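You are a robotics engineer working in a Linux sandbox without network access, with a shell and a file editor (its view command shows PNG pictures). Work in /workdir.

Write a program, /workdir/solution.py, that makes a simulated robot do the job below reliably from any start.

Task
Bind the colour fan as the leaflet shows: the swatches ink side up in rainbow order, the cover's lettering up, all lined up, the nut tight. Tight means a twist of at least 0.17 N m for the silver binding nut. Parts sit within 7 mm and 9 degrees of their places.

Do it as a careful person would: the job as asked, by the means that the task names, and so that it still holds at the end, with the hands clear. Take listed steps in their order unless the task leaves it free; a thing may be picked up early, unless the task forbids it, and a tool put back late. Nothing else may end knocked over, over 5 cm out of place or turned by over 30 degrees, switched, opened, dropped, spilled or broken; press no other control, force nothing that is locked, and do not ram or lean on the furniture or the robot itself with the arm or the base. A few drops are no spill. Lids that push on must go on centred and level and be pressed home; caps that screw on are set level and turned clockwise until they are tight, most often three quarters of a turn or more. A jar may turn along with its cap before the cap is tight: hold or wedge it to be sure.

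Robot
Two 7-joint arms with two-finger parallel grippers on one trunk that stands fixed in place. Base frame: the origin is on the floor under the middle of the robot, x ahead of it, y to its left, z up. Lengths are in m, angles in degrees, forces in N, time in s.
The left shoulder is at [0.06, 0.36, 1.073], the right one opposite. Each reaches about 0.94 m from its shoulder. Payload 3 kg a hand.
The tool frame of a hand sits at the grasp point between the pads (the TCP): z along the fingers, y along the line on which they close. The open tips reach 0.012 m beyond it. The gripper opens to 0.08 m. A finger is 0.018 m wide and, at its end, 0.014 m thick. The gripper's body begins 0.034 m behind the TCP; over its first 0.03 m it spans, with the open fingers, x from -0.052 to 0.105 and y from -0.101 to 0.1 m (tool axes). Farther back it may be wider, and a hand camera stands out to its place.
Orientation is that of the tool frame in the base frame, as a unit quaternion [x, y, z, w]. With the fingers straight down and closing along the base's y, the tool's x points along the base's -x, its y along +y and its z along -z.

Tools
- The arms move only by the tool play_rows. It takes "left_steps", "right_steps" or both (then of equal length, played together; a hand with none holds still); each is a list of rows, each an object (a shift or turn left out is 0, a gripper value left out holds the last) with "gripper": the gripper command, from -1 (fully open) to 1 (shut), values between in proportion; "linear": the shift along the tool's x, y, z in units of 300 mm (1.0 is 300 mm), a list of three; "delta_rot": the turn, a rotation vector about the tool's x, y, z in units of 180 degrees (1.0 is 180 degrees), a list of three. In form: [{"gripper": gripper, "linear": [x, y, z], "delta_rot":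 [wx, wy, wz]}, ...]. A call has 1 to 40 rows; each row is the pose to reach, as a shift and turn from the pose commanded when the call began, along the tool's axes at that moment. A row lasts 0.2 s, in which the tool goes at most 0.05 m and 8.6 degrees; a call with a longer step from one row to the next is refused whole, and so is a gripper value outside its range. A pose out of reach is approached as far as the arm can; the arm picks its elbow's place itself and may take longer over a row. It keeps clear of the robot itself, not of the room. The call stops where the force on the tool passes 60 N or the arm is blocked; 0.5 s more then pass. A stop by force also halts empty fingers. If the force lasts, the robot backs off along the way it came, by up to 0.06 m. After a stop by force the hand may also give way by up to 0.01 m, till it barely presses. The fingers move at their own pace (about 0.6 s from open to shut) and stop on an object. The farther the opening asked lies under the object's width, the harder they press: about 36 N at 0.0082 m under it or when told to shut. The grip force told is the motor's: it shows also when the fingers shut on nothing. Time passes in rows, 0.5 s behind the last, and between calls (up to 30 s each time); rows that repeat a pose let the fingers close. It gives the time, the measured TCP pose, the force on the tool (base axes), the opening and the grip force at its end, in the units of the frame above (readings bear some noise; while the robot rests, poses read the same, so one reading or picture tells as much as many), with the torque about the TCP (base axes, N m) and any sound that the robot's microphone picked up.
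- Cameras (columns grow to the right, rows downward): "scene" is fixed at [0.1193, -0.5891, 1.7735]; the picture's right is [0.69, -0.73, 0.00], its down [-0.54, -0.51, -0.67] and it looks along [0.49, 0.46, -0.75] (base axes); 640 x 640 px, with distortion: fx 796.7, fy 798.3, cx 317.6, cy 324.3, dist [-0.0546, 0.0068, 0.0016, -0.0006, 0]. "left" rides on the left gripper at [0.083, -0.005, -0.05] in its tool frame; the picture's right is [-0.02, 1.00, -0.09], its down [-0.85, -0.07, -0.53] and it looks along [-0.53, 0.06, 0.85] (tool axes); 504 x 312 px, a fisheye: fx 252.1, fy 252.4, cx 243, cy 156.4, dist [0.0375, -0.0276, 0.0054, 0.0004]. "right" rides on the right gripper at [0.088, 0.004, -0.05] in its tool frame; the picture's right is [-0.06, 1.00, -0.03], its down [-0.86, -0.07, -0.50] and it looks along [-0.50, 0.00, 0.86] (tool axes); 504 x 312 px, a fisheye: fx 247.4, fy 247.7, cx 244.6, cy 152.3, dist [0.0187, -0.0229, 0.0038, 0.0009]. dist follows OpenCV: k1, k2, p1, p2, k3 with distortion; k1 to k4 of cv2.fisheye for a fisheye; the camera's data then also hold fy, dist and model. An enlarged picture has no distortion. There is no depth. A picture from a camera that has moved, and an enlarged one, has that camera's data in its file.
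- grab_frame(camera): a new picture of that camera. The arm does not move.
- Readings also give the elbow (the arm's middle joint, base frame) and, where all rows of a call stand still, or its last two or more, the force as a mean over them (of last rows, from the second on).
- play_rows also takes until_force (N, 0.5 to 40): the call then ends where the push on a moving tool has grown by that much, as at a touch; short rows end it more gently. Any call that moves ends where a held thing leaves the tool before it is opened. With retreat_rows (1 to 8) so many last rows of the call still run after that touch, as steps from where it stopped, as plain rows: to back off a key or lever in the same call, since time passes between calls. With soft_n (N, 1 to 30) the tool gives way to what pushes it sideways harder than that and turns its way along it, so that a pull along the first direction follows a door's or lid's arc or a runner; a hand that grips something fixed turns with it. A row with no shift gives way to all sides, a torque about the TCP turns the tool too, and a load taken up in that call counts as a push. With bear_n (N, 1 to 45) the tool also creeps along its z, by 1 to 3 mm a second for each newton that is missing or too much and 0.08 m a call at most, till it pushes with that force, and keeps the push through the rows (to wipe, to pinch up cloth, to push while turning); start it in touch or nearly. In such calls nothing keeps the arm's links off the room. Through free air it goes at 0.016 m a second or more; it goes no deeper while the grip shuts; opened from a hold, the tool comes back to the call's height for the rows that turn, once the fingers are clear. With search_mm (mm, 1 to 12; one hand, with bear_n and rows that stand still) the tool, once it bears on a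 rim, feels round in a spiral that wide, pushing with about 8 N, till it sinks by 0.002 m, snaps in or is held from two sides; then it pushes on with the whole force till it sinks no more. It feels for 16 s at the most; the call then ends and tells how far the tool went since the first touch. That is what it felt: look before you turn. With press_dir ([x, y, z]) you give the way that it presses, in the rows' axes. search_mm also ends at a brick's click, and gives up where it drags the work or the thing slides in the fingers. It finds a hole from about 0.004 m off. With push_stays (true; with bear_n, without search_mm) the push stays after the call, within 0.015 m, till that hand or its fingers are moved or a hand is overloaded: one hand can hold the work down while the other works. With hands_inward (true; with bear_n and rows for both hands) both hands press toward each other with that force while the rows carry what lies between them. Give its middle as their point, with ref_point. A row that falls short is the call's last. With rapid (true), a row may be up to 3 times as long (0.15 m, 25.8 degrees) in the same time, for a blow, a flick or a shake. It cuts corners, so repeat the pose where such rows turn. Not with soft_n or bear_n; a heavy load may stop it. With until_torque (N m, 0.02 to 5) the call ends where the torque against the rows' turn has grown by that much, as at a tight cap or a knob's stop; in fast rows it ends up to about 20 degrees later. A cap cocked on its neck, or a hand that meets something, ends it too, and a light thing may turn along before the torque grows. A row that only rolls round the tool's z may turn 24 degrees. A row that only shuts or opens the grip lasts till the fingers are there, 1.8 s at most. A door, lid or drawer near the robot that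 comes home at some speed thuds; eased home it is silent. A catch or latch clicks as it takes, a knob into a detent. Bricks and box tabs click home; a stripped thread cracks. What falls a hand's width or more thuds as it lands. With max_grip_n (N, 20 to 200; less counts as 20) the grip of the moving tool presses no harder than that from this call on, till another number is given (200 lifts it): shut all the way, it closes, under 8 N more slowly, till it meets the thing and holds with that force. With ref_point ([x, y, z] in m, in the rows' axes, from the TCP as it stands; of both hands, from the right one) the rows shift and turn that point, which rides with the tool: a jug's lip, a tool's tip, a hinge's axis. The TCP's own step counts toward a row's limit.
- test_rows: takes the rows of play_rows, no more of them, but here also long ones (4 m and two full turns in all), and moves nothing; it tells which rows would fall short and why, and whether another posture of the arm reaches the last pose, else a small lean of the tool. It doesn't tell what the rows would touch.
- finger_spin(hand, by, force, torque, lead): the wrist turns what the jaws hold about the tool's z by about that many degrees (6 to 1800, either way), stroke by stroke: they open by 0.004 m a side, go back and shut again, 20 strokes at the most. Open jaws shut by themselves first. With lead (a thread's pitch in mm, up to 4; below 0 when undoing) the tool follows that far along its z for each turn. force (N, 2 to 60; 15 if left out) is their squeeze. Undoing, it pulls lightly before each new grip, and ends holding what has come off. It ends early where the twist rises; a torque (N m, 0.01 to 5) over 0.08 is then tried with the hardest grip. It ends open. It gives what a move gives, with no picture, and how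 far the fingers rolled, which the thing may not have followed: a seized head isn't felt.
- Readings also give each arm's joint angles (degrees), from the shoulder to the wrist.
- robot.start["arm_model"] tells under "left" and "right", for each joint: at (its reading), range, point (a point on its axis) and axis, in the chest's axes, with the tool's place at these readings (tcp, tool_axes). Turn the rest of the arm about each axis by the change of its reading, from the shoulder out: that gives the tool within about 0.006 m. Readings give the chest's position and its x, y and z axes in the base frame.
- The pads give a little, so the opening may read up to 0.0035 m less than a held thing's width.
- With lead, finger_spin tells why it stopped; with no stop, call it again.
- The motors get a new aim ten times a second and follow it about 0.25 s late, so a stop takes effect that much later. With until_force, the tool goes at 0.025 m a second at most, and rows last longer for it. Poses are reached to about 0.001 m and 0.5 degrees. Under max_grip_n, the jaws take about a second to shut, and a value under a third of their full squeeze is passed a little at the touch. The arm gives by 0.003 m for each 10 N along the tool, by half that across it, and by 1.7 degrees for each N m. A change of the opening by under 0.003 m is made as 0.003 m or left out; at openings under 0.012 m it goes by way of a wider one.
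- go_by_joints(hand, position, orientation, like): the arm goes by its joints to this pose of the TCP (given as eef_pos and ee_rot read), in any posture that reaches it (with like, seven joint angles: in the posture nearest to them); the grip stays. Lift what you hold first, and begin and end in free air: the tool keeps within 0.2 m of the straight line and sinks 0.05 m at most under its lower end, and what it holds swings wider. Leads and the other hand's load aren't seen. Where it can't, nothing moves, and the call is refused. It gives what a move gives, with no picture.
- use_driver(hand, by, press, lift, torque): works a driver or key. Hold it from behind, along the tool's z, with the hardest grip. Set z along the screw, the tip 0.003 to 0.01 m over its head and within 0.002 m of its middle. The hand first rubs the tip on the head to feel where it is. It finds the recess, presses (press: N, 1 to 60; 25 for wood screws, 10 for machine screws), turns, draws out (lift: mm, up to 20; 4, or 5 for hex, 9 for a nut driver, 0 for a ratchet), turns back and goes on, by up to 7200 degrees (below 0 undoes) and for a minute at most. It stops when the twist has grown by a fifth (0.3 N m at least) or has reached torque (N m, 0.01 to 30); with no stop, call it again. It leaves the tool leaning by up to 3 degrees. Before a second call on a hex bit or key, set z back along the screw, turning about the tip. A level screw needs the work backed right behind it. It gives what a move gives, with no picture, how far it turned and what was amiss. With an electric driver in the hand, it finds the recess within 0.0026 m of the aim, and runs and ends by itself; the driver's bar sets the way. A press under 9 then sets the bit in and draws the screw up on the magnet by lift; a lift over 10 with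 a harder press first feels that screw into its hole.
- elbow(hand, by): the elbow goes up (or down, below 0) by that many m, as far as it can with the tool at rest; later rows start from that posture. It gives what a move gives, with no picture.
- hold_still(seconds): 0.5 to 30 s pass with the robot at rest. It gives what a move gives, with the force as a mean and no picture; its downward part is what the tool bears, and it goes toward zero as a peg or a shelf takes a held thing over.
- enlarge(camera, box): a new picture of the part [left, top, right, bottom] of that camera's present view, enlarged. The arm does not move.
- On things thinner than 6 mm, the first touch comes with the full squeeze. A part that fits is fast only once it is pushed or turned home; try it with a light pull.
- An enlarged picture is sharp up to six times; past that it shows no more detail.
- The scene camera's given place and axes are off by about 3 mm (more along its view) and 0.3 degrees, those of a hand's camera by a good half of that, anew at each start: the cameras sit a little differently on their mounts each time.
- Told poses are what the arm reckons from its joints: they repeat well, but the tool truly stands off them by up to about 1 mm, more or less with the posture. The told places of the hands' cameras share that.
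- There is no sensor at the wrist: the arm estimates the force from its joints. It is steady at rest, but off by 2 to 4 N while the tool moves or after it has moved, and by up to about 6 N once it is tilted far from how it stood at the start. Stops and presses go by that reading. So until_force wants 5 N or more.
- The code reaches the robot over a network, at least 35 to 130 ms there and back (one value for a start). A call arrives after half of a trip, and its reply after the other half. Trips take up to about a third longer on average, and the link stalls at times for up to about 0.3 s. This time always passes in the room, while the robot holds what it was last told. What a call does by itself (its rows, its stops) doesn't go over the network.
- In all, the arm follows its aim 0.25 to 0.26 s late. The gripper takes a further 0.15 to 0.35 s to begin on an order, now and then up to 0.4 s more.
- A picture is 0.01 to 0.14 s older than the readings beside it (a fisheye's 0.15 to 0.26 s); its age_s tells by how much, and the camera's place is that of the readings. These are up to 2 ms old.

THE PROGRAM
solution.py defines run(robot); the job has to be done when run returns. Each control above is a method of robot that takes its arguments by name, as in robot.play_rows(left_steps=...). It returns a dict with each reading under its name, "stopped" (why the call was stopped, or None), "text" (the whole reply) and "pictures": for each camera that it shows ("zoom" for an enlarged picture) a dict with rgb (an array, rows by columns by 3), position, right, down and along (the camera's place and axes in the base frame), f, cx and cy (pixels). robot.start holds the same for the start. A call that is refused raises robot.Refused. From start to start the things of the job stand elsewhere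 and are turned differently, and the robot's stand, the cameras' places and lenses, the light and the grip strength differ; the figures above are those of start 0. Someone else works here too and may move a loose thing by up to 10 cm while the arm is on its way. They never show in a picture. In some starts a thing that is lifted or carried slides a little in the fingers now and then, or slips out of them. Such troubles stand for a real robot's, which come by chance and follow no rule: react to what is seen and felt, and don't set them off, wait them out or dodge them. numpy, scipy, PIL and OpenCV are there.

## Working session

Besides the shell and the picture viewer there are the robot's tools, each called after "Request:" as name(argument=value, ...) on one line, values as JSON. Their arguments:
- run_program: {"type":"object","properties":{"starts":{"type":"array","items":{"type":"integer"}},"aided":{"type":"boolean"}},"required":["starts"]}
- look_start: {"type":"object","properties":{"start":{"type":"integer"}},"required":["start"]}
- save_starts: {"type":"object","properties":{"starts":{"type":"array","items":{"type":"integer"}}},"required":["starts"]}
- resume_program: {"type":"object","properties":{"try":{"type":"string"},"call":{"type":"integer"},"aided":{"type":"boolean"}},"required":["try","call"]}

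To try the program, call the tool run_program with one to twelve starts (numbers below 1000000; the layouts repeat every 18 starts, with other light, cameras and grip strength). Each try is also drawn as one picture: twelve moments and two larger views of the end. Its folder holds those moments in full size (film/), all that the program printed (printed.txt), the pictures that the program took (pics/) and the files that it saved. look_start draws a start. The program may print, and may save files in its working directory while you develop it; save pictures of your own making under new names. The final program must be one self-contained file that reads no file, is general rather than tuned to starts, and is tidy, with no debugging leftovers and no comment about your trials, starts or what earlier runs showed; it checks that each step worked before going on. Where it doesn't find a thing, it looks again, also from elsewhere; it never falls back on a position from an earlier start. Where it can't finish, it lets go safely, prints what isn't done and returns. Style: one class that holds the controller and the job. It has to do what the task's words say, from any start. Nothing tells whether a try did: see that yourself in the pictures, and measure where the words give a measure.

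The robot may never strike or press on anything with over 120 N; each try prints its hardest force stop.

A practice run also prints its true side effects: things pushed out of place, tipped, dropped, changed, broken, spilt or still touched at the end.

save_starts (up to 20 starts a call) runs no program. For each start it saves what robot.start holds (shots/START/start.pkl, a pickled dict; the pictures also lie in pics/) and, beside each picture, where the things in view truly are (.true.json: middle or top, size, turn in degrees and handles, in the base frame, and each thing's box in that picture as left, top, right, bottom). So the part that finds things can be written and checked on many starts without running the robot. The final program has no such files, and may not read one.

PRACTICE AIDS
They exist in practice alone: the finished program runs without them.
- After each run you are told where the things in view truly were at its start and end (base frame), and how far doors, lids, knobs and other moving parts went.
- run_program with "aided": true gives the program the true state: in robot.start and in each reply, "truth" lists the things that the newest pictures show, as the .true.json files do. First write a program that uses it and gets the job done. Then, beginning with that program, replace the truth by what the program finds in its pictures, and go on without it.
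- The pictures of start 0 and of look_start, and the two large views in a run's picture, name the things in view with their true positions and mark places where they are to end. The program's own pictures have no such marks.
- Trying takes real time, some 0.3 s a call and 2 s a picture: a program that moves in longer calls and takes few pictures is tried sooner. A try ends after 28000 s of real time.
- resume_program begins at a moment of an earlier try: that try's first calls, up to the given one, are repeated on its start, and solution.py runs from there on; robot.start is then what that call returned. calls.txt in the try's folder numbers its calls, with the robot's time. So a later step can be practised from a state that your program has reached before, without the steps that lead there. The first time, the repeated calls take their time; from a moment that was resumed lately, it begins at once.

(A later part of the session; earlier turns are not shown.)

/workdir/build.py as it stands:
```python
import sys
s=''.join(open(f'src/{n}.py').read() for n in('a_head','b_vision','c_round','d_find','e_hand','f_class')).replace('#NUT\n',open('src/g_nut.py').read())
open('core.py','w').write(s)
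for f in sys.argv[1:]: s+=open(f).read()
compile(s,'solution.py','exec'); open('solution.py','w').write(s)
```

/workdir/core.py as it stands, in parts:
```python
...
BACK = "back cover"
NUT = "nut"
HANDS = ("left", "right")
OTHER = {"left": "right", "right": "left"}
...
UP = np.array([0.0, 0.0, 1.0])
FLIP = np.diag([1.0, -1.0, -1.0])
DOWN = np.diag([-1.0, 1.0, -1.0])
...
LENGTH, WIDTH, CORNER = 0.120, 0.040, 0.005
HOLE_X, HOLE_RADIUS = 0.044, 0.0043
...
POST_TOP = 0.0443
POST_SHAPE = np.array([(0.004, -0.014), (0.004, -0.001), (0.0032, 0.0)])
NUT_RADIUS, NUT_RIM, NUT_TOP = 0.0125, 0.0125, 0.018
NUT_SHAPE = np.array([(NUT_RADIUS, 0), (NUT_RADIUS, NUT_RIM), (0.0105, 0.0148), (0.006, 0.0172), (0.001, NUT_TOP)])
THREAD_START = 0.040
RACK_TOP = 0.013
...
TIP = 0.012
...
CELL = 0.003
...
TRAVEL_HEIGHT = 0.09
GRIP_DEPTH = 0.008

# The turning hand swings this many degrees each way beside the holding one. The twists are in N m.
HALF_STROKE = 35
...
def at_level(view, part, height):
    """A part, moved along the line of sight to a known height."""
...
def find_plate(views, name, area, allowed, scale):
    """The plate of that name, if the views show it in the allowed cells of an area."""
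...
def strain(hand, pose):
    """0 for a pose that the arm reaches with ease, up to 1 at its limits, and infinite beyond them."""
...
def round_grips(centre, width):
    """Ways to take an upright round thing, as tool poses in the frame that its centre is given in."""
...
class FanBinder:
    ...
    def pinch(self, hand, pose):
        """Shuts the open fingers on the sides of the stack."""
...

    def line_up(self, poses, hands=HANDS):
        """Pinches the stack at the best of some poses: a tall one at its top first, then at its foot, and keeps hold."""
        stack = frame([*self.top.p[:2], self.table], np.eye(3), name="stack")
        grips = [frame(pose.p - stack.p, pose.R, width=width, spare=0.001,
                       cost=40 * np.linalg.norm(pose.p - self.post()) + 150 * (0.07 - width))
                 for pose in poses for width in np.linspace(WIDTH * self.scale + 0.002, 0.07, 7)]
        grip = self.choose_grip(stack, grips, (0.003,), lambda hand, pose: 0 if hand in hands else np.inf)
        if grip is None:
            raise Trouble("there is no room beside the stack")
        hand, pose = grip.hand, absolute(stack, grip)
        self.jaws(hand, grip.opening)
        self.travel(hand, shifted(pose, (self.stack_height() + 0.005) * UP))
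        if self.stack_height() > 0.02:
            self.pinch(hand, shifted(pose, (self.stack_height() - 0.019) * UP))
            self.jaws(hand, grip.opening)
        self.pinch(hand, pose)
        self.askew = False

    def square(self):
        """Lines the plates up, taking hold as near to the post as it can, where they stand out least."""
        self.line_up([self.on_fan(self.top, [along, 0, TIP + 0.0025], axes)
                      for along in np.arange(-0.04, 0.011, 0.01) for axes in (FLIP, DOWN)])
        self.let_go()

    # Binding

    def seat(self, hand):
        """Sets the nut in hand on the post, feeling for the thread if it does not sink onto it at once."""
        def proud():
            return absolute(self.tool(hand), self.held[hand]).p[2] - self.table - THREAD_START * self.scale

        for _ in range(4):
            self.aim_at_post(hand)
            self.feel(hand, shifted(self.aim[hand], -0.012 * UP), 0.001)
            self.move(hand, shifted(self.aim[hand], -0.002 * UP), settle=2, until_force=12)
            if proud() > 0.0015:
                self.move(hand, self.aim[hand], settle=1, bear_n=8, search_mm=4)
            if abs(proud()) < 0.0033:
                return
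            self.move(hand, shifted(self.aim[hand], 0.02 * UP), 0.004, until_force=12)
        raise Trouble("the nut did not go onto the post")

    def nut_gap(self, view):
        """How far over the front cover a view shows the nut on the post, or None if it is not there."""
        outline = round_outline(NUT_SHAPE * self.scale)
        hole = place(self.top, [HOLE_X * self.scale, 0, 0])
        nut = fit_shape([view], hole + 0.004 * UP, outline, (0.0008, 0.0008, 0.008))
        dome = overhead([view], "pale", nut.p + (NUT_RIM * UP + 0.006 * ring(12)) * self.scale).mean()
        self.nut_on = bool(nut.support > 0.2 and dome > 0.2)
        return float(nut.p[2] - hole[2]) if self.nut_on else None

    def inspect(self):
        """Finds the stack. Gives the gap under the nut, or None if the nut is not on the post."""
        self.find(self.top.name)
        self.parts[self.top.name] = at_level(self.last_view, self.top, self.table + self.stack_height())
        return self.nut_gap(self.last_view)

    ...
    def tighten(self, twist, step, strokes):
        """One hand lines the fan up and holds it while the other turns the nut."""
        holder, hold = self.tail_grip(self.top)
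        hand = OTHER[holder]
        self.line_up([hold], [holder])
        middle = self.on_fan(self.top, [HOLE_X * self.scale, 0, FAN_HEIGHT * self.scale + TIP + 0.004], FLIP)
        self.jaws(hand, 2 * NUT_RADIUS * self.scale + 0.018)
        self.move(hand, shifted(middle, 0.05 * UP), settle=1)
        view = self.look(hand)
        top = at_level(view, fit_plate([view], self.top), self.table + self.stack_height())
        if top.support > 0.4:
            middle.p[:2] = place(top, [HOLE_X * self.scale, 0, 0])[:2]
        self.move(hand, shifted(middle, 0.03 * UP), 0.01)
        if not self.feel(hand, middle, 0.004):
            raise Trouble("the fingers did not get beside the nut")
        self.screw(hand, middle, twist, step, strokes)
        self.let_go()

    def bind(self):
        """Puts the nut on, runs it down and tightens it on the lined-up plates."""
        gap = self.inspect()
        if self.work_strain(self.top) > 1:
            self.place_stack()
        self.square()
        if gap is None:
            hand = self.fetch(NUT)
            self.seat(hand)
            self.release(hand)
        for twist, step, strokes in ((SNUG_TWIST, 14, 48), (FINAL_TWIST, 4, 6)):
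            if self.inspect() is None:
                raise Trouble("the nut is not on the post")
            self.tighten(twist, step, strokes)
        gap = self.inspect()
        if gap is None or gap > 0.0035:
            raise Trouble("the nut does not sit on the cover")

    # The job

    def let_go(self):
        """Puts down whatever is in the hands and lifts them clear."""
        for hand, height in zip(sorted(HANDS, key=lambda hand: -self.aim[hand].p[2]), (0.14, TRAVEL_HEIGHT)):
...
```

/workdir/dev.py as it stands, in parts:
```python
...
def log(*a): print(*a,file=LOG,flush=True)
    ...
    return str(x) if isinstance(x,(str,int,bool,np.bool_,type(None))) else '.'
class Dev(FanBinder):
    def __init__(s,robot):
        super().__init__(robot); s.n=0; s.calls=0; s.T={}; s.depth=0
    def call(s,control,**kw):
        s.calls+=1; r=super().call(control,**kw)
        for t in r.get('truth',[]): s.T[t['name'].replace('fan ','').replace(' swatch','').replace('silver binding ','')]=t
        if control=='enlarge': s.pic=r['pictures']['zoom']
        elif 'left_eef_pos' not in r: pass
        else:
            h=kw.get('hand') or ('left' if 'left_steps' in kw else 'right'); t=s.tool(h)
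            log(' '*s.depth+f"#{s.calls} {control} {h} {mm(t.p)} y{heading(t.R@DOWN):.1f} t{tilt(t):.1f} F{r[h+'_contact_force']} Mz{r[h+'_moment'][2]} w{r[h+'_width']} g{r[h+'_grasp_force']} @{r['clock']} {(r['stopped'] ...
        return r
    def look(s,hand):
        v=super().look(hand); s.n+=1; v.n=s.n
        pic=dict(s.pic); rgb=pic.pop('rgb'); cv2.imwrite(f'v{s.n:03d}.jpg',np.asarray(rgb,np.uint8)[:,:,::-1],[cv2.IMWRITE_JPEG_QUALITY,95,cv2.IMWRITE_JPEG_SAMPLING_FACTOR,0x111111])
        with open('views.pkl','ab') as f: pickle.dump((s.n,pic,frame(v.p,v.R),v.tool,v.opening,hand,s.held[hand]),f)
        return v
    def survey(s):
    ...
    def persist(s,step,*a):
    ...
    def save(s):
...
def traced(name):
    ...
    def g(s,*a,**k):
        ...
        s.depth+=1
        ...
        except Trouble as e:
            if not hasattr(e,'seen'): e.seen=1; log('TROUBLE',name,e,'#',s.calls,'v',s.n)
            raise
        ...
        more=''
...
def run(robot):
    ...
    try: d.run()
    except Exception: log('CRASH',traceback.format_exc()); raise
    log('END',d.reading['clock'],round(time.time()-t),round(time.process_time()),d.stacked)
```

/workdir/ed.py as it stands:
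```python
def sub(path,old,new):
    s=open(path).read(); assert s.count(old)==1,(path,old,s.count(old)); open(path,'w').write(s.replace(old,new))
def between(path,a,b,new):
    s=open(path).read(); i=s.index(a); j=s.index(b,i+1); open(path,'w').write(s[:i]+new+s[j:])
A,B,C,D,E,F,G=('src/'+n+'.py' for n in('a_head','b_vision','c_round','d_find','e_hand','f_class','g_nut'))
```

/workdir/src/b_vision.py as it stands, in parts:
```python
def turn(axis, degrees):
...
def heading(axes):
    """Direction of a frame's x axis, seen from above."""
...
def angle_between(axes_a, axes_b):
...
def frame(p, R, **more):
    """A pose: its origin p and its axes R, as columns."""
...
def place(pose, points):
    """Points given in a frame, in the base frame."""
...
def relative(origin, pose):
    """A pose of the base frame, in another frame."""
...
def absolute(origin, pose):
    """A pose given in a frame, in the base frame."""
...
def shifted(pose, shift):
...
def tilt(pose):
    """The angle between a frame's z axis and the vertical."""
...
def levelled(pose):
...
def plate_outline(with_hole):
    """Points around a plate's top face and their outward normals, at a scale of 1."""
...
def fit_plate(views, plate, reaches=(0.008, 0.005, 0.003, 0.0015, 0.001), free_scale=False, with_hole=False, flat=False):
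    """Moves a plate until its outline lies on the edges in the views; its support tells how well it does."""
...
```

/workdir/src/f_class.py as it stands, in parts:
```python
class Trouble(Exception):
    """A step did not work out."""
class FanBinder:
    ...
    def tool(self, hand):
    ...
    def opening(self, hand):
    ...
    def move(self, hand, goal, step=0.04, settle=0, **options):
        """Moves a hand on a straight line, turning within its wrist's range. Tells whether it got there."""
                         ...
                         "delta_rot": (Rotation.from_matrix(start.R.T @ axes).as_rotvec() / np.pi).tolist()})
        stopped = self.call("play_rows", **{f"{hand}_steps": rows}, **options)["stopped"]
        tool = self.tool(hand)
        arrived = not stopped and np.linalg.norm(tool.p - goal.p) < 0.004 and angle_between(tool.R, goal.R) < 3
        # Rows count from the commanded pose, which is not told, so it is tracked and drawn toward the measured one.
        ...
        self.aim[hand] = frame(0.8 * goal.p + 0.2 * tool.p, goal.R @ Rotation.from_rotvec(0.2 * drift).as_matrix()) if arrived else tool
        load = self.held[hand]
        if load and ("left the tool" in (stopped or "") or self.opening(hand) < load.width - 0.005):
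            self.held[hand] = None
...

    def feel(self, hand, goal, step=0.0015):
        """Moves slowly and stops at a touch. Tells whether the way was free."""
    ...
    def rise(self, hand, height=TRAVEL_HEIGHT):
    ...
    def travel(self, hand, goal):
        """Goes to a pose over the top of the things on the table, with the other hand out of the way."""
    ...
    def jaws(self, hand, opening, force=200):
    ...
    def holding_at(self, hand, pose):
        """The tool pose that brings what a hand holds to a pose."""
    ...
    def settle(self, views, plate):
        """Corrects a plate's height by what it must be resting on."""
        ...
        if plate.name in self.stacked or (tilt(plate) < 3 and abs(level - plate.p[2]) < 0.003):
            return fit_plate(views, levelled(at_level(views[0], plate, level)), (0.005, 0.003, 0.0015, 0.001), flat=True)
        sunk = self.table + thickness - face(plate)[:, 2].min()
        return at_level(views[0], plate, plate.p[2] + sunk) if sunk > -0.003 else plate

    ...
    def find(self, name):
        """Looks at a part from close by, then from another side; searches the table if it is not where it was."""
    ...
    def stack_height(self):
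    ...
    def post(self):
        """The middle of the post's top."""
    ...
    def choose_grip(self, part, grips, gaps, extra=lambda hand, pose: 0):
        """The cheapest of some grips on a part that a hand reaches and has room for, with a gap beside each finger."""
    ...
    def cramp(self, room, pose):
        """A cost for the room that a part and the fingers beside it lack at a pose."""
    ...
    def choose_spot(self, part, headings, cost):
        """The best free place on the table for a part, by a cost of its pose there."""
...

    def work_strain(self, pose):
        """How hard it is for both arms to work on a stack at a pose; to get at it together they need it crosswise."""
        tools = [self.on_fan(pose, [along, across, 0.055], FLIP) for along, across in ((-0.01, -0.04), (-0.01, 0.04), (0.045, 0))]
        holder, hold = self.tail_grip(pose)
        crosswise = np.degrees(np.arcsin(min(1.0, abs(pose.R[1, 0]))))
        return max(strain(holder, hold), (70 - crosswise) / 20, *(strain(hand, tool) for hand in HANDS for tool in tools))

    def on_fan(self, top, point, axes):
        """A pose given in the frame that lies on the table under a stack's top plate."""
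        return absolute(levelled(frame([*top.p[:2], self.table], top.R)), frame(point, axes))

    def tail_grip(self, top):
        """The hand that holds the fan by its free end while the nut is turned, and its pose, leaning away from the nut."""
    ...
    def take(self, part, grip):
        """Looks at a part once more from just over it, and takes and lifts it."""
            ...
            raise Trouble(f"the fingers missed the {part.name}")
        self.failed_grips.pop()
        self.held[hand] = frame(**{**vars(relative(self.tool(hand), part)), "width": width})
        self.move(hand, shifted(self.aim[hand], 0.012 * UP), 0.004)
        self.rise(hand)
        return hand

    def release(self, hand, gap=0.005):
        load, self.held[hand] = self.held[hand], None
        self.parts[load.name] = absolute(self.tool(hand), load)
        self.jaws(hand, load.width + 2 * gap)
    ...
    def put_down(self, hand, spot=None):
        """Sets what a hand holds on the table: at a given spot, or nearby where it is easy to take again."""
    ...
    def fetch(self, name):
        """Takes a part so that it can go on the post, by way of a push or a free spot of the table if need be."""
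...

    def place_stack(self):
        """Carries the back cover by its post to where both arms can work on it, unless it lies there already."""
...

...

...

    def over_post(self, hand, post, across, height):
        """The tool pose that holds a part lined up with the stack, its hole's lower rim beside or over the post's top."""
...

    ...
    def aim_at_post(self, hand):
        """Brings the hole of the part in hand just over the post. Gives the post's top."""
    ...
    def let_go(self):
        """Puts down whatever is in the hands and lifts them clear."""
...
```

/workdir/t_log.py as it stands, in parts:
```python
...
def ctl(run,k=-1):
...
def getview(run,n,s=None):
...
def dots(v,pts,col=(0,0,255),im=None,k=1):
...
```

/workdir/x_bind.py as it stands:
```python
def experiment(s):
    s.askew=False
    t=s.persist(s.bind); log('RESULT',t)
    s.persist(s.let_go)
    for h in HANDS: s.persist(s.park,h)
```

```bash
cd /workdir && cat > e.py <<'E'
from ed import *
sub(A,'NUT_SHAPE = np.array([(NUT_RADIUS, 0), (NUT_RADIUS, NUT_RIM), (0.0105, 0.0148), (0.006, 0.0172), (0.001, NUT_TOP)])',
      'NUT_SHAPE = np.array([(0.0127, 0), (0.0127, 0.0127), (0.0107, 0.015), (0.0061, 0.0175), (0.001, 0.0183)])')
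between(F,'        arrived = not stopped','        load = self.held[hand]\n        if load and','''        miss = np.linalg.norm(tool.p - goal.p)
        arrived = not stopped and miss < 0.008 and angle_between(tool.R, goal.R) < 3
        # Rows count from the commanded pose, which is not told, so it is tracked and drawn toward the measured one.
        pull = 0.2 if arrived and miss < 0.003 else 1.0
        drift = Rotation.from_rotvec(pull * Rotation.from_matrix(goal.R.T @ tool.R).as_rotvec())
        self.aim[hand] = frame(goal.p + pull * (tool.p - goal.p), goal.R @ drift.as_matrix())
''')
between(F,'    def work_strain','    def on_fan','''    def work_strain(self, pose):
        """How hard a stack at a pose is to work on. Both arms bring parts to it, then each takes one end of it."""
        tools = [self.on_fan(pose, [along, across, 0.055], FLIP) for along, across in ((0.045, 0), (-0.01, -0.04), (-0.01, 0.04))]
        holder, hold = self.tail_grip(pose)
        jobs = [(OTHER[holder], tools[0])] if self.nut_on else [(hand, tool) for hand in HANDS for tool in tools]
        crosswise = np.degrees(np.arcsin(min(1.0, abs(pose.R[1, 0]))))
        return max(strain(holder, hold), (70 - crosswise) / 20, *(strain(*job) for job in jobs))

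''')
sub(F,'''        self.failed_grips.pop()
        self.held[hand] = frame(**{**vars(relative(self.tool(hand), part)), "width": width})
        self.move(hand, shifted(self.aim[hand], 0.012 * UP), 0.004)
        self.rise(hand)
        return hand
''','''        self.failed_grips.pop()
        self.lift(hand, part)
        return hand

    def lift(self, hand, part):
        self.held[hand] = frame(**{**vars(relative(self.tool(hand), part)), "width": self.opening(hand)})
        self.move(hand, shifted(self.aim[hand], 0.012 * UP), 0.004)
        self.rise(hand)
''')
between(F,'    def place_stack','    def over_post','''    def take_stack(self, extra):
        """Takes the stack by its post, or by its sides once the nut is on."""
        if self.nut_on:
            hand = self.line_up(self.side_poses(), extra)
            self.lift(hand, self.top)
            return hand
        height = max(POST_TOP * self.scale - self.stack_height() - 0.003, 0.012)
        grips = round_grips(np.array([HOLE_X * self.scale, 0, height]), 2 * POST_SHAPE[0, 0] * self.scale)
        grip = self.choose_grip(self.top, grips, (0.008,), extra)
        if grip is None:
            raise Trouble("the back cover is out of reach")
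        return self.take(self.top, grip)

    def place_stack(self):
        """Carries the stack to where both arms can work on it, unless it lies there already."""
        def work_cost(pose):
            return 3 * self.work_strain(pose) ** 2

        def carried(hand, pose):
            return min(3.0, strain(hand, absolute(spot, relative(top, pose))))

        for attempt in range(4):
            top = self.find(self.stacked[-1])
            spot = self.choose_spot(top, (96, 103, 110, 117, -96, -103, -110, -117), work_cost)
            room = self.room(top.name)
            if work_cost(top) + self.cramp(room, top) < work_cost(spot) + self.cramp(room, spot) + 1.0 + attempt:
                return
            hand = self.take_stack(carried)
            self.put_down(hand, spot if strain(hand, self.holding_at(hand, spot)) <= 1 else None)
        raise Trouble("the back cover does not stay where both arms reach it")

''')
between(G,'    def line_up','    # Binding','''    def side_poses(self):
        """Poses for pinching the foot of the stack."""
        return [self.on_fan(self.top, [along, 0, TIP + 0.0025 + pitch / 10000], axes @ turn("y", -pitch))
                for along in np.arange(-0.04, 0.011, 0.01) for axes, pitch in ((FLIP, 0), (DOWN, 0), (DOWN, 14))]

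    def line_up(self, poses, extra=lambda hand, pose: 0):
        """Pinches the stack near the post, where its plates stand out least, and keeps hold of it. Gives the hand."""
        stack = frame([*self.top.p[:2], self.table], np.eye(3), name="stack")
        grips = [frame(pose.p - stack.p, pose.R, width=width, spare=0.001,
                       cost=40 * np.linalg.norm(pose.p - self.post()) + 150 * (0.07 - width))
                 for pose in poses for width in np.linspace(WIDTH * self.scale + 0.002, 0.07, 7)]
        grip = self.choose_grip(stack, grips, (0.003,), extra)
        if grip is None:
            raise Trouble("there is no room beside the stack")
        hand, pose = grip.hand, absolute(stack, grip)
        self.jaws(hand, grip.opening)
        self.travel(hand, shifted(pose, (self.stack_height() + 0.005) * UP))
        if self.stack_height() > 0.02:
            self.pinch(hand, shifted(pose, (self.stack_height() - 0.019) * UP))
            self.jaws(hand, grip.opening)
        self.pinch(hand, pose)
        self.askew = False
        return hand

    def square(self):
        """Lines the plates up."""
        self.line_up(self.side_poses())
        self.let_go()

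''')
between(G,'    def seat','    def nut_gap','''    def seat(self, hand):
        """Presses the nut in hand onto the post, feeling for the thread if it does not sink onto it at once."""
        for _ in range(4):
            seated = self.aim_at_post(hand)[2] - THREAD_LEAD_IN * self.scale
            self.feel(hand, shifted(self.aim[hand], -0.012 * UP), 0.001)
            for search in ({}, {"search_mm": 4}):
                self.move(hand, self.aim[hand], settle=3, bear_n=8, **search)
                proud = absolute(self.tool(hand), self.held[hand]).p[2] - seated
                if proud < 0.0022:
                    break
            if -0.004 < proud < 0.003:
                return
            self.move(hand, shifted(self.aim[hand], 0.024 * UP), 0.004, until_force=20)
        raise Trouble("the nut did not go onto the post")

''')
sub(A,'THREAD_START = 0.040','THREAD_LEAD_IN = 0.0045')
sub(G,'self.line_up([hold], [holder])','self.line_up([hold], lambda either, pose: 0 if either == holder else np.inf)')
between(G,'        gap = self.inspect()\n        if self.work','        for twist, step','''        if self.inspect() is None:
            if self.work_strain(self.top) > 1:
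                self.place_stack()
            if self.askew:
                self.square()
            hand = self.fetch(NUT)
            self.seat(hand)
            self.release(hand)
        if self.inspect() is not None:
            self.place_stack()
''')
sub(G,'''        self.parts[self.top.name] = at_level(self.last_view, self.top, self.table + self.stack_height())
''','')
sub(G,"top = at_level(view, fit_plate([view], self.top), self.table + self.stack_height())","top = self.settle([view], self.top)")
E
python3 e.py && python3 mkresume.py 026_start15 407 x_bind.py
```

```text
(no output)
```

Request:
resume_program(try="026_start15", call=407, aided=true)

```text
start 15: the program ran to its end; ended at 1690 s after 705 calls; force stops 0; side effects: none; picture: runs/028_start15/film.png
truly, at the start (base frame, m): fan back cover middle [0.682, 0.282, 0.765], turned -84.0 degrees; purple swatch middle [0.791, -0.034, 0.756], turned -3.0 degrees; blue swatch middle [0.82, 0.395, 0.756], turned 7.0 degrees; teal swatch middle [0.84, 0.197, 0.75], turned 17.0 degrees; green swatch middle [0.788, -0.104, 0.756], turned -3.0 degrees; yellow swatch middle [0.824, 0.314, 0.756], turned 6.0 degrees; orange swatch middle [0.784, -0.173, 0.756], turned -3.0 degrees; red swatch middle [0.837, 0.257, 0.753], turned 6.0 degrees; fan front cover middle [0.795, 0.035, 0.756], turned -3.0 degrees; silver binding nut middle [0.874, 0.102, 0.751], turned -68.0 degrees; drying rack middle [0.769, -0.076, 0.748], turned -84.0 degrees; drying rack middle [0.845, 0.336, 0.748], turned -55.0 degrees
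truly, at the end (base frame, m): fan back cover middle [0.764, -0.286, 0.765], turned -50.0 degrees; purple swatch middle [0.764, -0.286, 0.752], turned -50.0 degrees; blue swatch middle [0.764, -0.286, 0.755], turned -50.0 degrees; teal swatch middle [0.764, -0.286, 0.758], turned -50.0 degrees; green swatch middle [0.765, -0.286, 0.761], turned -50.0 degrees; yellow swatch middle [0.765, -0.287, 0.765], turned -50.0 degrees; orange swatch middle [0.765, -0.287, 0.768], turned -50.0 degrees; red swatch middle [0.765, -0.287, 0.771], turned -50.0 degrees; fan front cover middle [0.765, -0.287, 0.775], turned -50.0 degrees; silver binding nut middle [0.734, -0.25, 0.793], turned 60.0 degrees
```

```bash
cd /workdir && sed -n '/SEAT/,$p' runs/028_start15/log.txt | sed 's/play_rows //' | cut -c1-150 | sed -n 9,75p; grep -E "TROUBLE|RESULT|nut_gap|END" runs/028_start15/log.txt
```

```text
  #446 left [660.0 96.8 808.5] y-77.7 t0.5 F[0.4, -0.2, -1.6] Mz0.07 w0.0252 g61.3 @571.5 
  #447 left [660.5 96.8 802.8] y-77.7 t0.3 F[0.1, -0.5, -0.1] Mz0.24 w0.0252 g61.3 @572.8 
  check_load -> v112 v112 <nut[1.0 0.3 13.3] h0.0 t0.3 sup=0.41>
  #449 left [660.6 97.1 797.4] y-77.7 t0.2 F[1.4, -1.1, 0.3] Mz0.17 w0.0252 g61.2 @575.6 stopped in row 10 (left hand): the force on the tool changed 
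  #450 left [660.9 97.0 797.3] y-77.7 t0.2 F[-1.5, 0.3, 8.0] Mz0.16 w0.0252 g61.1 @576.9 
 #451 left [660.8 97.0 797.3] y-77.7 t0.2 F[1.4, -1.1, 0.0] Mz0.17 w0.0353 g0.0 @578.5 
 #452 left [660.8 97.2 808.6] y-77.7 t0.2 F[1.4, -2.1, -1.9] Mz-0.14 w0.0353 g0.0 @579.9 
 #453 left [660.4 97.2 829.7] y-77.7 t0.2 F[1.2, -0.7, -2.3] Mz-0.13 w0.0353 g0.0 @581.0 
 INSPECT
   #454 left [669.4 52.6 869.9] y-26.9 t0.3 F[1.8, -1.5, -1.4] Mz0.07 w0.0353 g0.1 @583.3 
  find -> <front cover[670.7 52.4 775.0] h102.2 t0.0 sup=0.708> v113 true [0.671, 0.051, 0.775] 102.0 0
  nut_gap -> 0.0093 v113 
 inspect -> 0.0093 v113 
 PLACE_STACK
   #456 left [670.1 52.6 869.8] y-27.0 t0.3 F[1.7, -1.7, -0.6] Mz0.05 w0.0353 g0.0 @584.6 
  find -> <front cover[670.6 52.3 775.0] h102.2 t0.0 sup=0.718> v114 true [0.671, 0.051, 0.775] 102.0 0
  choose_spot -> <front cover[685.0 117.0 775.0] h-110.0 t0.0> v114 
  choose_grip -> <[-2.1 9.8 15.9] h-77.8 t14.0 cos=6.09 ope=0.076 right> v114 
  #458 right [421.6 -550.6 958.8] y0.2 t0.1 F[-3.0, 0.5, 1.6] Mz0.12 w0.0762 g0.1 @587.2 
  #459 left [420.1 551.1 960.0] y-0.1 t0.2 F[1.2, -0.3, -2.0] Mz0.16 w0.0353 g0.1 @591.0 
  #460 right [667.1 62.7 830.5] y102.6 t14.1 F[-0.8, -1.1, 0.3] Mz0.08 w0.0762 g0.2 @595.7 
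  #461 right [667.2 62.3 796.1] y102.5 t14.2 F[-2.0, -0.8, 0.4] Mz0.15 w0.0762 g0.0 @597.2 
  #462 right [667.8 62.7 771.7] y102.5 t14.2 F[-1.4, -1.1, 0.3] Mz0.26 w0.0762 g0.1 @599.2 
  #463 right [668.0 62.8 771.9] y102.2 t14.2 F[-0.6, -0.3, 1.8] Mz0.24 w0.0426 g61.2 @601.2 
  #464 right [668.0 62.8 771.9] y102.2 t14.2 F[-0.5, -0.1, 1.3] Mz0.25 w0.0756 g0.0 @602.4 
  #465 right [667.7 62.5 755.8] y102.2 t14.2 F[-0.1, 0.7, -0.1] Mz0.11 w0.0756 g0.2 @603.7 
  #466 right [667.7 62.4 756.0] y102.2 t14.2 F[-0.3, 0.5, 0.3] Mz0.09 w0.0423 g60.6 @604.9 
  #467 right [667.9 62.6 767.6] y102.2 t14.2 F[-1.6, -0.7, -0.6] Mz-0.01 w0.0423 g60.7 @606.2 
  #468 right [667.6 63.4 830.1] y102.2 t14.2 F[0.0, -2.3, -1.6] Mz-0.01 w0.0423 g60.6 @607.7 
  PUT_DOWN right None
   choose_spot -> <front cover[766.0 -288.0 775.0] h132.2 t0.0> v114 
   #469 right [757.9 -279.9 830.6] y132.1 t14.2 F[-1.4, 0.0, -0.1] Mz0.08 w0.0423 g61.1 @610.5 
   #470 right [758.7 -280.8 801.8] y131.9 t14.2 F[-2.6, -0.4, -1.2] Mz0.22 w0.0423 g61.2 @611.8 
   #471 right [758.7 -280.5 756.3] y132.3 t14.2 F[0.3, 0.0, 0.0] Mz0.25 w0.0423 g61.3 @616.0 stopped in row 17 (right hand): the force on the tool cha
   #472 right [758.7 -280.5 756.3] y132.3 t14.2 F[0.4, 0.5, 0.3] Mz0.26 w0.0524 g0.1 @617.1 
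   #473 right [758.6 -280.7 770.8] y132.4 t14.3 F[-1.0, -0.6, -0.4] Mz-0.04 w0.0524 g0.2 @618.5 
   #474 right [758.1 -280.7 830.1] y132.3 t14.2 F[-1.1, -0.7, 0.4] Mz-0.02 w0.0524 g0.0 @619.6 
   #475 right [766.2 -287.2 869.8] y5.6 t0.3 F[-1.4, 1.1, 0.8] Mz-0.04 w0.0524 g0.0 @623.8 
   #477 right [766.0 -290.0 870.1] y40.5 t0.1 F[-0.7, 0.1, 1.6] Mz0.1 w0.0524 g0.1 @625.9 
  find -> <front cover[767.4 -289.7 775.0] h132.2 t0.0 sup=0.776> v116 true [0.767, -0.289, 0.775] 132.0 0
  choose_spot -> <front cover[685.0 117.0 775.0] h-110.0 t0.0> v116 
  choose_grip -> <[-6.7 7.4 15.9] h-47.8 t14.0 cos=6.05 ope=0.076 right> v116 
  #479 right [766.0 -289.9 870.1] y40.5 t0.1 F[-0.5, 0.2, 1.6] Mz0.09 w0.0762 g0.1 @628.6 
  #480 right [760.5 -282.6 829.6] y132.1 t14.1 F[0.3, 1.2, 0.0] Mz0.3 w0.0762 g0.0 @631.6 
  #481 right [760.6 -282.3 795.6] y132.0 t14.2 F[-0.5, -0.4, 2.1] Mz0.14 w0.0762 g0.2 @633.1 
  #482 right [761.0 -282.9 772.5] y132.0 t14.0 F[-0.6, -1.2, 1.9] Mz0.19 w0.0762 g0.1 @634.9 
  #483 right [760.9 -282.2 772.3] y132.2 t13.8 F[-1.1, -0.9, 1.2] Mz0.19 w0.0426 g61.1 @636.5 
  #484 right [760.9 -282.2 772.3] y132.2 t13.8 F[-0.9, -0.9, 0.9] Mz0.18 w0.0756 g0.1 @637.7 
  #485 right [760.4 -281.6 755.7] y132.2 t13.8 F[-1.1, 0.5, 0.5] Mz0.15 w0.0756 g0.0 @639.2 
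  #486 right [760.4 -282.0 755.8] y132.2 t13.7 F[-1.3, -0.2, 0.8] Mz0.14 w0.0426 g61.0 @641.1 
  #487 right [761.0 -282.0 767.3] y132.4 t13.8 F[-0.2, -1.6, -1.3] Mz-0.04 w0.0426 g60.9 @642.5 
  #488 right [760.6 -281.6 830.1] y132.3 t13.8 F[0.3, -1.2, -0.4] Mz0.09 w0.0426 g61.2 @643.8 
  PUT_DOWN right None
   choose_spot -> <front cover[766.0 -288.0 775.0] h132.3 t0.0> v116 
   #489 right [758.8 -280.6 829.6] y132.4 t13.8 F[-1.8, -0.6, -1.9] Mz0.03 w0.0426 g60.7 @644.9 
   #490 right [759.4 -280.9 800.5] y132.4 t13.8 F[-0.9, -0.3, -0.7] Mz0.13 w0.0426 g60.8 @646.2 
   #491 right [759.2 -280.1 762.2] y132.2 t13.6 F[-0.8, 0.7, -2.2] Mz-0.03 w0.0426 g60.7 @649.8 stopped in row 15 (right hand): the force on the tool 
   #492 right [759.2 -280.1 762.4] y132.3 t13.6 F[-2.0, -0.3, 0.4] Mz-0.06 w0.0526 g0.1 @650.8 
   #493 right [758.5 -279.7 777.6] y132.3 t13.6 F[0.5, -1.1, 0.2] Mz-0.05 w0.0526 g0.0 @652.1 
   #494 right [758.8 -280.5 830.2] y132.2 t13.5 F[-1.5, 0.5, -0.1] Mz0.16 w0.0526 g0.2 @653.4 
   #495 right [765.9 -287.9 869.9] y6.0 t0.2 F[-0.2, -0.3, 1.3] Mz0.11 w0.0526 g0.0 @657.6 
   #497 right [764.5 -287.9 869.9] y41.1 t0.3 F[-0.1, -0.3, -0.1] Mz0.16 w0.0526 g0.1 @659.7 
  find -> <front cover[765.8 -288.9 775.0] h131.7 t0.0 sup=0.782> v118 true [0.765, -0.288, 0.775] 132.0 0
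  choose_spot -> <front cover[685.0 117.0 775.0] h-110.0 t0.0> v118 
  choose_grip -> <[-6.6 7.5 15.9] h-48.3 t14.0 cos=6.05 ope=0.076 right> v118 
  #499 right [764.5 -287.8 869.9] y41.0 t0.3 F[-0.2, -0.3, -0.4] Mz0.14 w0.0756 g0.1 @662.5 
  #500 right [758.9 -281.0 830.5] y131.9 t14.2 F[0.0, -0.3, 2.4] Mz0.08 w0.0756 g0.1 @665.4 
  nut_gap -> 0.0093 v113 
TROUBLE place_stack the back cover does not stay where both arms reach it # 532 v 119
  nut_gap -> 0.0098 v120 
  nut_gap -> 0.0095 v121 
TROUBLE place_stack the back cover does not stay where both arms reach it # 608 v 125
  nut_gap -> 0.0093 v127 
  nut_gap -> 0.0092 v129 
TROUBLE place_stack the back cover does not stay where both arms reach it # 696 v 137
  nut_gap -> 0.0098 v139 
  nut_gap -> 0.0089 v141 
TROUBLE place_stack the plates could not be lined up # 772 v 149
  nut_gap -> 0.009 v151 
  nut_gap -> 0.0089 v153 
TROUBLE place_stack the back cover does not stay where both arms reach it # 857 v 159
  nut_gap -> 0.0096 v161 
  nut_gap -> 0.0098 v163 
TROUBLE place_stack the back cover does not stay where both arms reach it # 941 v 169
  nut_gap -> 0.0092 v171 
  nut_gap -> 0.0087 v173 
TROUBLE place_stack the back cover does not stay where both arms reach it # 1027 v 180
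  nut_gap -> 0.0091 v182 
  nut_gap -> 0.0095 v184 
TROUBLE place_stack the back cover does not stay where both arms reach it # 1111 v 190
RESULT the back cover does not stay where both arms reach it
END 1689.9 2475
```

```bash
cd /workdir && grep -n "def feel" -A4 src/f_class.py && grep -n "def place_stack" -A20 src/f_class.py | tail -12 && grep -B6 "could not be lined up" runs/028_start15/log.txt | cut -c1-170; cat > t5.py <<'E'
from t_log import *
run='028_start15'; s=ctl(run); ims=[]
for n in (113,115,116):
    v=getview(run,n,s); around=v.tool.p
    middle = np.round((around - s.area[0, 0])[:2] / CELL).astype(int); cells = tuple(slice(max(0, i - 60), i + 60) for i in middle)
    p=find_plate([v],'front cover',s.area[cells]+s.stack_height()*UP,s.allowed[cells],s.scale)
    b=find_plate([v],BACK,s.area[cells]+s.stack_height()*UP,s.allowed[cells],s.scale)
    for q in (p,b):
        if q: r=s.settle([v],frame(**{**vars(q),'name':'front cover'})); print(n,q.name,q.p,heading(q.R),tilt(q),q.support,r.p,r.support); dots(v,place(r,plate_outline(0)[0]*s.scale))
    ims.append(cv2.resize(v.im,(450,450),interpolation=cv2.INTER_AREA))
cv2.imwrite('view/m.png',np.hstack(ims))
E
python3 build.py dev.py; python3 t5.py
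```

```text
77:    def feel(self, hand, goal, step=0.0015):
78-        """Moves slowly and stops at a touch. Tells whether the way was free."""
79-        return self.move(hand, goal, step, until_force=5)
80-
81-    def rise(self, hand, height=TRAVEL_HEIGHT):
465-            top = self.find(self.stacked[-1])
466-            spot = self.choose_spot(top, (96, 103, 110, 117, -96, -103, -110, -117), work_cost)
467-            room = self.room(top.name)
468-            if work_cost(top) + self.cramp(room, top) < work_cost(spot) + self.cramp(room, spot) + 1.0 + attempt:
469-                return
470-            hand = self.take_stack(carried)
471-            self.put_down(hand, spot if strain(hand, self.holding_at(hand, spot)) <= 1 else None)
472-        raise Trouble("the back cover does not stay where both arms reach it")
473-
474-    def over_post(self, hand, post, across, height):
475-        """The tool pose that holds a part lined up with the stack, its hole's lower rim beside or over the post's top."""
476-        load, axes = self.held[hand], levelled(self.top).R
  choose_spot -> <front cover[685.0 117.0 775.0] h-110.0 t0.0> v149 
  choose_grip -> <[-6.7 7.4 15.9] h-48.0 t14.0 cos=6.05 ope=0.076 right> v149 
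  #769 play_rows right [764.1 -286.9 869.5] y41.0 t0.3 F[-2.1, 1.8, 1.7] Mz0.21 w0.0762 g0.0 @1113.9 
  #770 play_rows right [759.6 -280.0 830.4] y132.2 t13.9 F[-0.2, -0.7, -0.3] Mz0.18 w0.0762 g0.0 @1116.8 
  #771 play_rows right [759.5 -281.0 795.6] y131.9 t14.1 F[0.1, 2.5, -0.2] Mz0.13 w0.0762 g0.0 @1118.4 
  #772 play_rows right [759.8 -280.7 783.7] y131.9 t14.1 F[-0.2, -1.5, 0.2] Mz0.12 w0.0762 g0.0 @1119.9 stopped in row 5 (right hand): the force on the tool changed by as
TROUBLE place_stack the plates could not be lined up # 772 v 149
113 front cover [0.67007222 0.0522792  0.77644794] 102.01040849111433 0.5253405004879141 0.8607978820800781 [0.67069735 0.05238126 0.77502409] 0.7047030925750732
115 front cover [ 0.76492755 -0.28960239  0.77706637] 131.6459748980948 2.5784532566519913 0.8387318253517151 [ 0.76668089 -0.29011755  0.77502409] 0.6145169138908386
116 front cover [ 0.76587853 -0.29001584  0.7774345 ] 132.38628194930854 0.6071446712218364 0.8289597630500793 [ 0.76744411 -0.28961407  0.77502409] 0.7752660512924194
```

View /workdir/view/m.png

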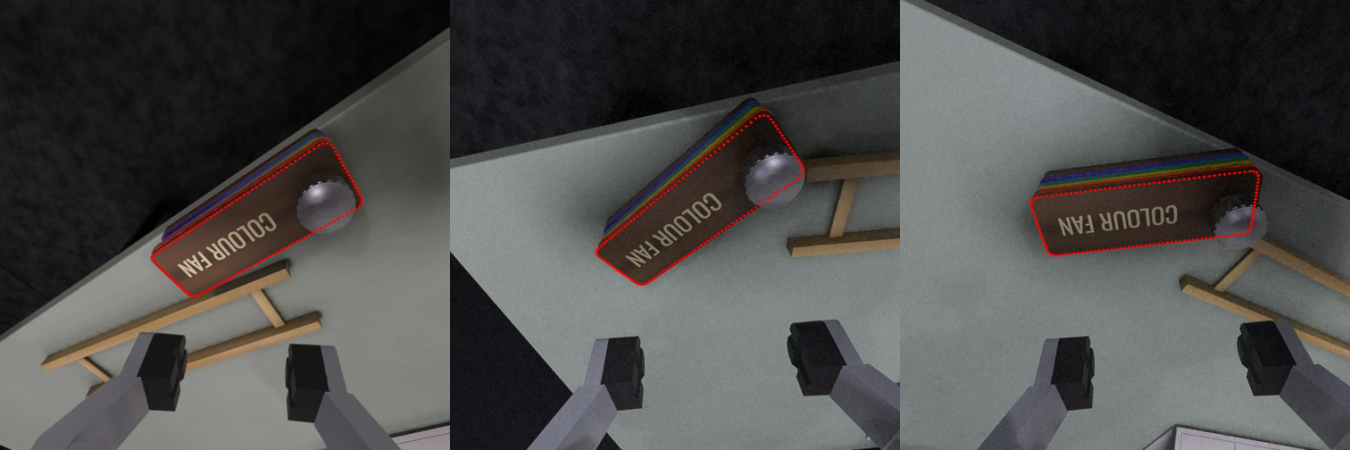

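```bash
cd /workdir && cat > e.py <<'E'
from ed import *
sub(F,'''            return fit_plate(views, levelled(at_level(views[0], plate, level)), (0.005, 0.003, 0.0015, 0.001), flat=True)
''','''            plate = levelled(at_level(views[0], plate, level))
            plate = fit_plate(views, plate, (0.005, 0.003, 0.0015, 0.001), free_scale=True, flat=True)
            return frame(**{**vars(plate), "scale": self.scale})
''')
between(F,'    def feel','    def rise','''    def feel(self, hand, goal, step):
        """Moves slowly and stops at a touch, which counts if it is felt twice. Tells whether the way was free."""
        for attempt in range(5):
            before = self.tool(hand).p
            if self.move(hand, goal, step, until_force=5):
                return True
            gone, to_go = np.linalg.norm(self.tool(hand).p - [before, goal.p], axis=1)
            if to_go < 0.003 or (attempt and gone < 0.001):
                break
        return False

''')
between(F,'            spot = self.choose_spot(top, (96','        raise Trouble("the back cover does not stay','''            headings = [yaw for yaw in STACK_HEADINGS if not self.nut_on or yaw * heading(top.R) >= 0]
            spot, room = self.choose_spot(top, headings, work_cost), self.room(top.name)
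            if work_cost(top) + self.cramp(room, top) < work_cost(spot) + self.cramp(room, spot) + 1.0 + attempt:
                return
            hand = self.take_stack(lambda either, pose: min(3.0, strain(either, absolute(spot, relative(top, pose)))))
            if strain(hand, self.holding_at(hand, spot)) > 1:
                spot = self.choose_spot(spot, [*headings, heading(top.R)],
                                        lambda pose: min(9.0, work_cost(pose)) + strain(hand, self.holding_at(hand, pose)))
            self.put_down(hand, spot)
''')
between(F,'        def carried(hand, pose):','        for attempt in range(4):\n            top','')
sub(A,'GRIP_DEPTH = 0.008\n','GRIP_DEPTH = 0.008\nSTACK_HEADINGS = (96, 103, 110, 117, -96, -103, -110, -117)\n')
sub('dev.py',"        s.calls+=1; r=super()","        if s.reading['clock']-s.t0>1150 or s.troubles>7: raise SystemError('cut off')\n        s.calls+=1; r=super()")
sub('dev.py',"class Dev(FanBinder):\n","class Dev(FanBinder):\n    troubles=0\n")
sub('dev.py',"s.T={}; s.depth=0","s.T={}; s.depth=0; Dev.t0=s.reading['clock']")
sub('dev.py',"e.seen=1; log(","e.seen=1; Dev.troubles+='slip' not in str(e); log(")
sub('dev.py',"log('CRASH',traceback.format_exc()); raise","log('CRASH',traceback.format_exc()); d.save(); raise")
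E
python3 e.py && python3 mkresume.py 026_start15 407 x_bind.py && cat > t6.py <<'E'
from t_log import *
import time
s=ctl('027_start15'); s.nut_on=True; top=s.top; room=s.room(top.name)
wc=lambda p:3*s.work_strain(p)**2
t=time.process_time(); spot=s.choose_spot(top,(96,103,110,117),wc); print(spot.p,heading(spot.R),wc(spot),s.cramp(room,spot),wc(top),s.cramp(room,top),time.process_time()-t)
E
python3 t6.py
```

```text
[0.694      0.153      0.77502409] 96.00000000000001 0.09235881833354091 0.0 0.0 3.52912700176239 0.31570538000000004
```

Request:
resume_program(try="026_start15", call=407, aided=true)

```text
start 15: the program ran to its end; ended at 1020 s after 329 calls; force stops 0; side effects: sf back is still touched; sf purple is still touched; sf blue is still touched; sf teal is still touched; sf green is still touched; sf yellow is still touched; picture: runs/029_start15/film.png
truly, at the start (base frame, m): fan back cover middle [0.682, 0.282, 0.765], turned -84.0 degrees; purple swatch middle [0.791, -0.034, 0.756], turned -3.0 degrees; blue swatch middle [0.82, 0.395, 0.756], turned 7.0 degrees; teal swatch middle [0.84, 0.197, 0.75], turned 17.0 degrees; green swatch middle [0.788, -0.104, 0.756], turned -3.0 degrees; yellow swatch middle [0.824, 0.314, 0.756], turned 6.0 degrees; orange swatch middle [0.784, -0.173, 0.756], turned -3.0 degrees; red swatch middle [0.837, 0.257, 0.753], turned 6.0 degrees; fan front cover middle [0.795, 0.035, 0.756], turned -3.0 degrees; silver binding nut middle [0.874, 0.102, 0.751], turned -68.0 degrees; drying rack middle [0.769, -0.076, 0.748], turned -84.0 degrees; drying rack middle [0.845, 0.336, 0.748], turned -55.0 degrees
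truly, at the end (base frame, m): fan back cover middle [0.471, -0.548, 0.95], turned 179.0 degrees; purple swatch middle [0.467, -0.547, 0.938], turned 179.0 degrees; blue swatch middle [0.468, -0.547, 0.941], turned 180.0 degrees; teal swatch middle [0.468, -0.547, 0.944], turned 179.0 degrees; green swatch middle [0.47, -0.547, 0.947], turned 180.0 degrees; yellow swatch middle [0.471, -0.547, 0.95], turned 180.0 degrees; orange swatch middle [0.472, -0.548, 0.953], turned 179.0 degrees; red swatch middle [0.473, -0.547, 0.956], turned 179.0 degrees; fan front cover middle [0.474, -0.547, 0.959], turned 180.0 degrees; silver binding nut middle [0.522, -0.548, 0.954], turned 180.0 degrees
```

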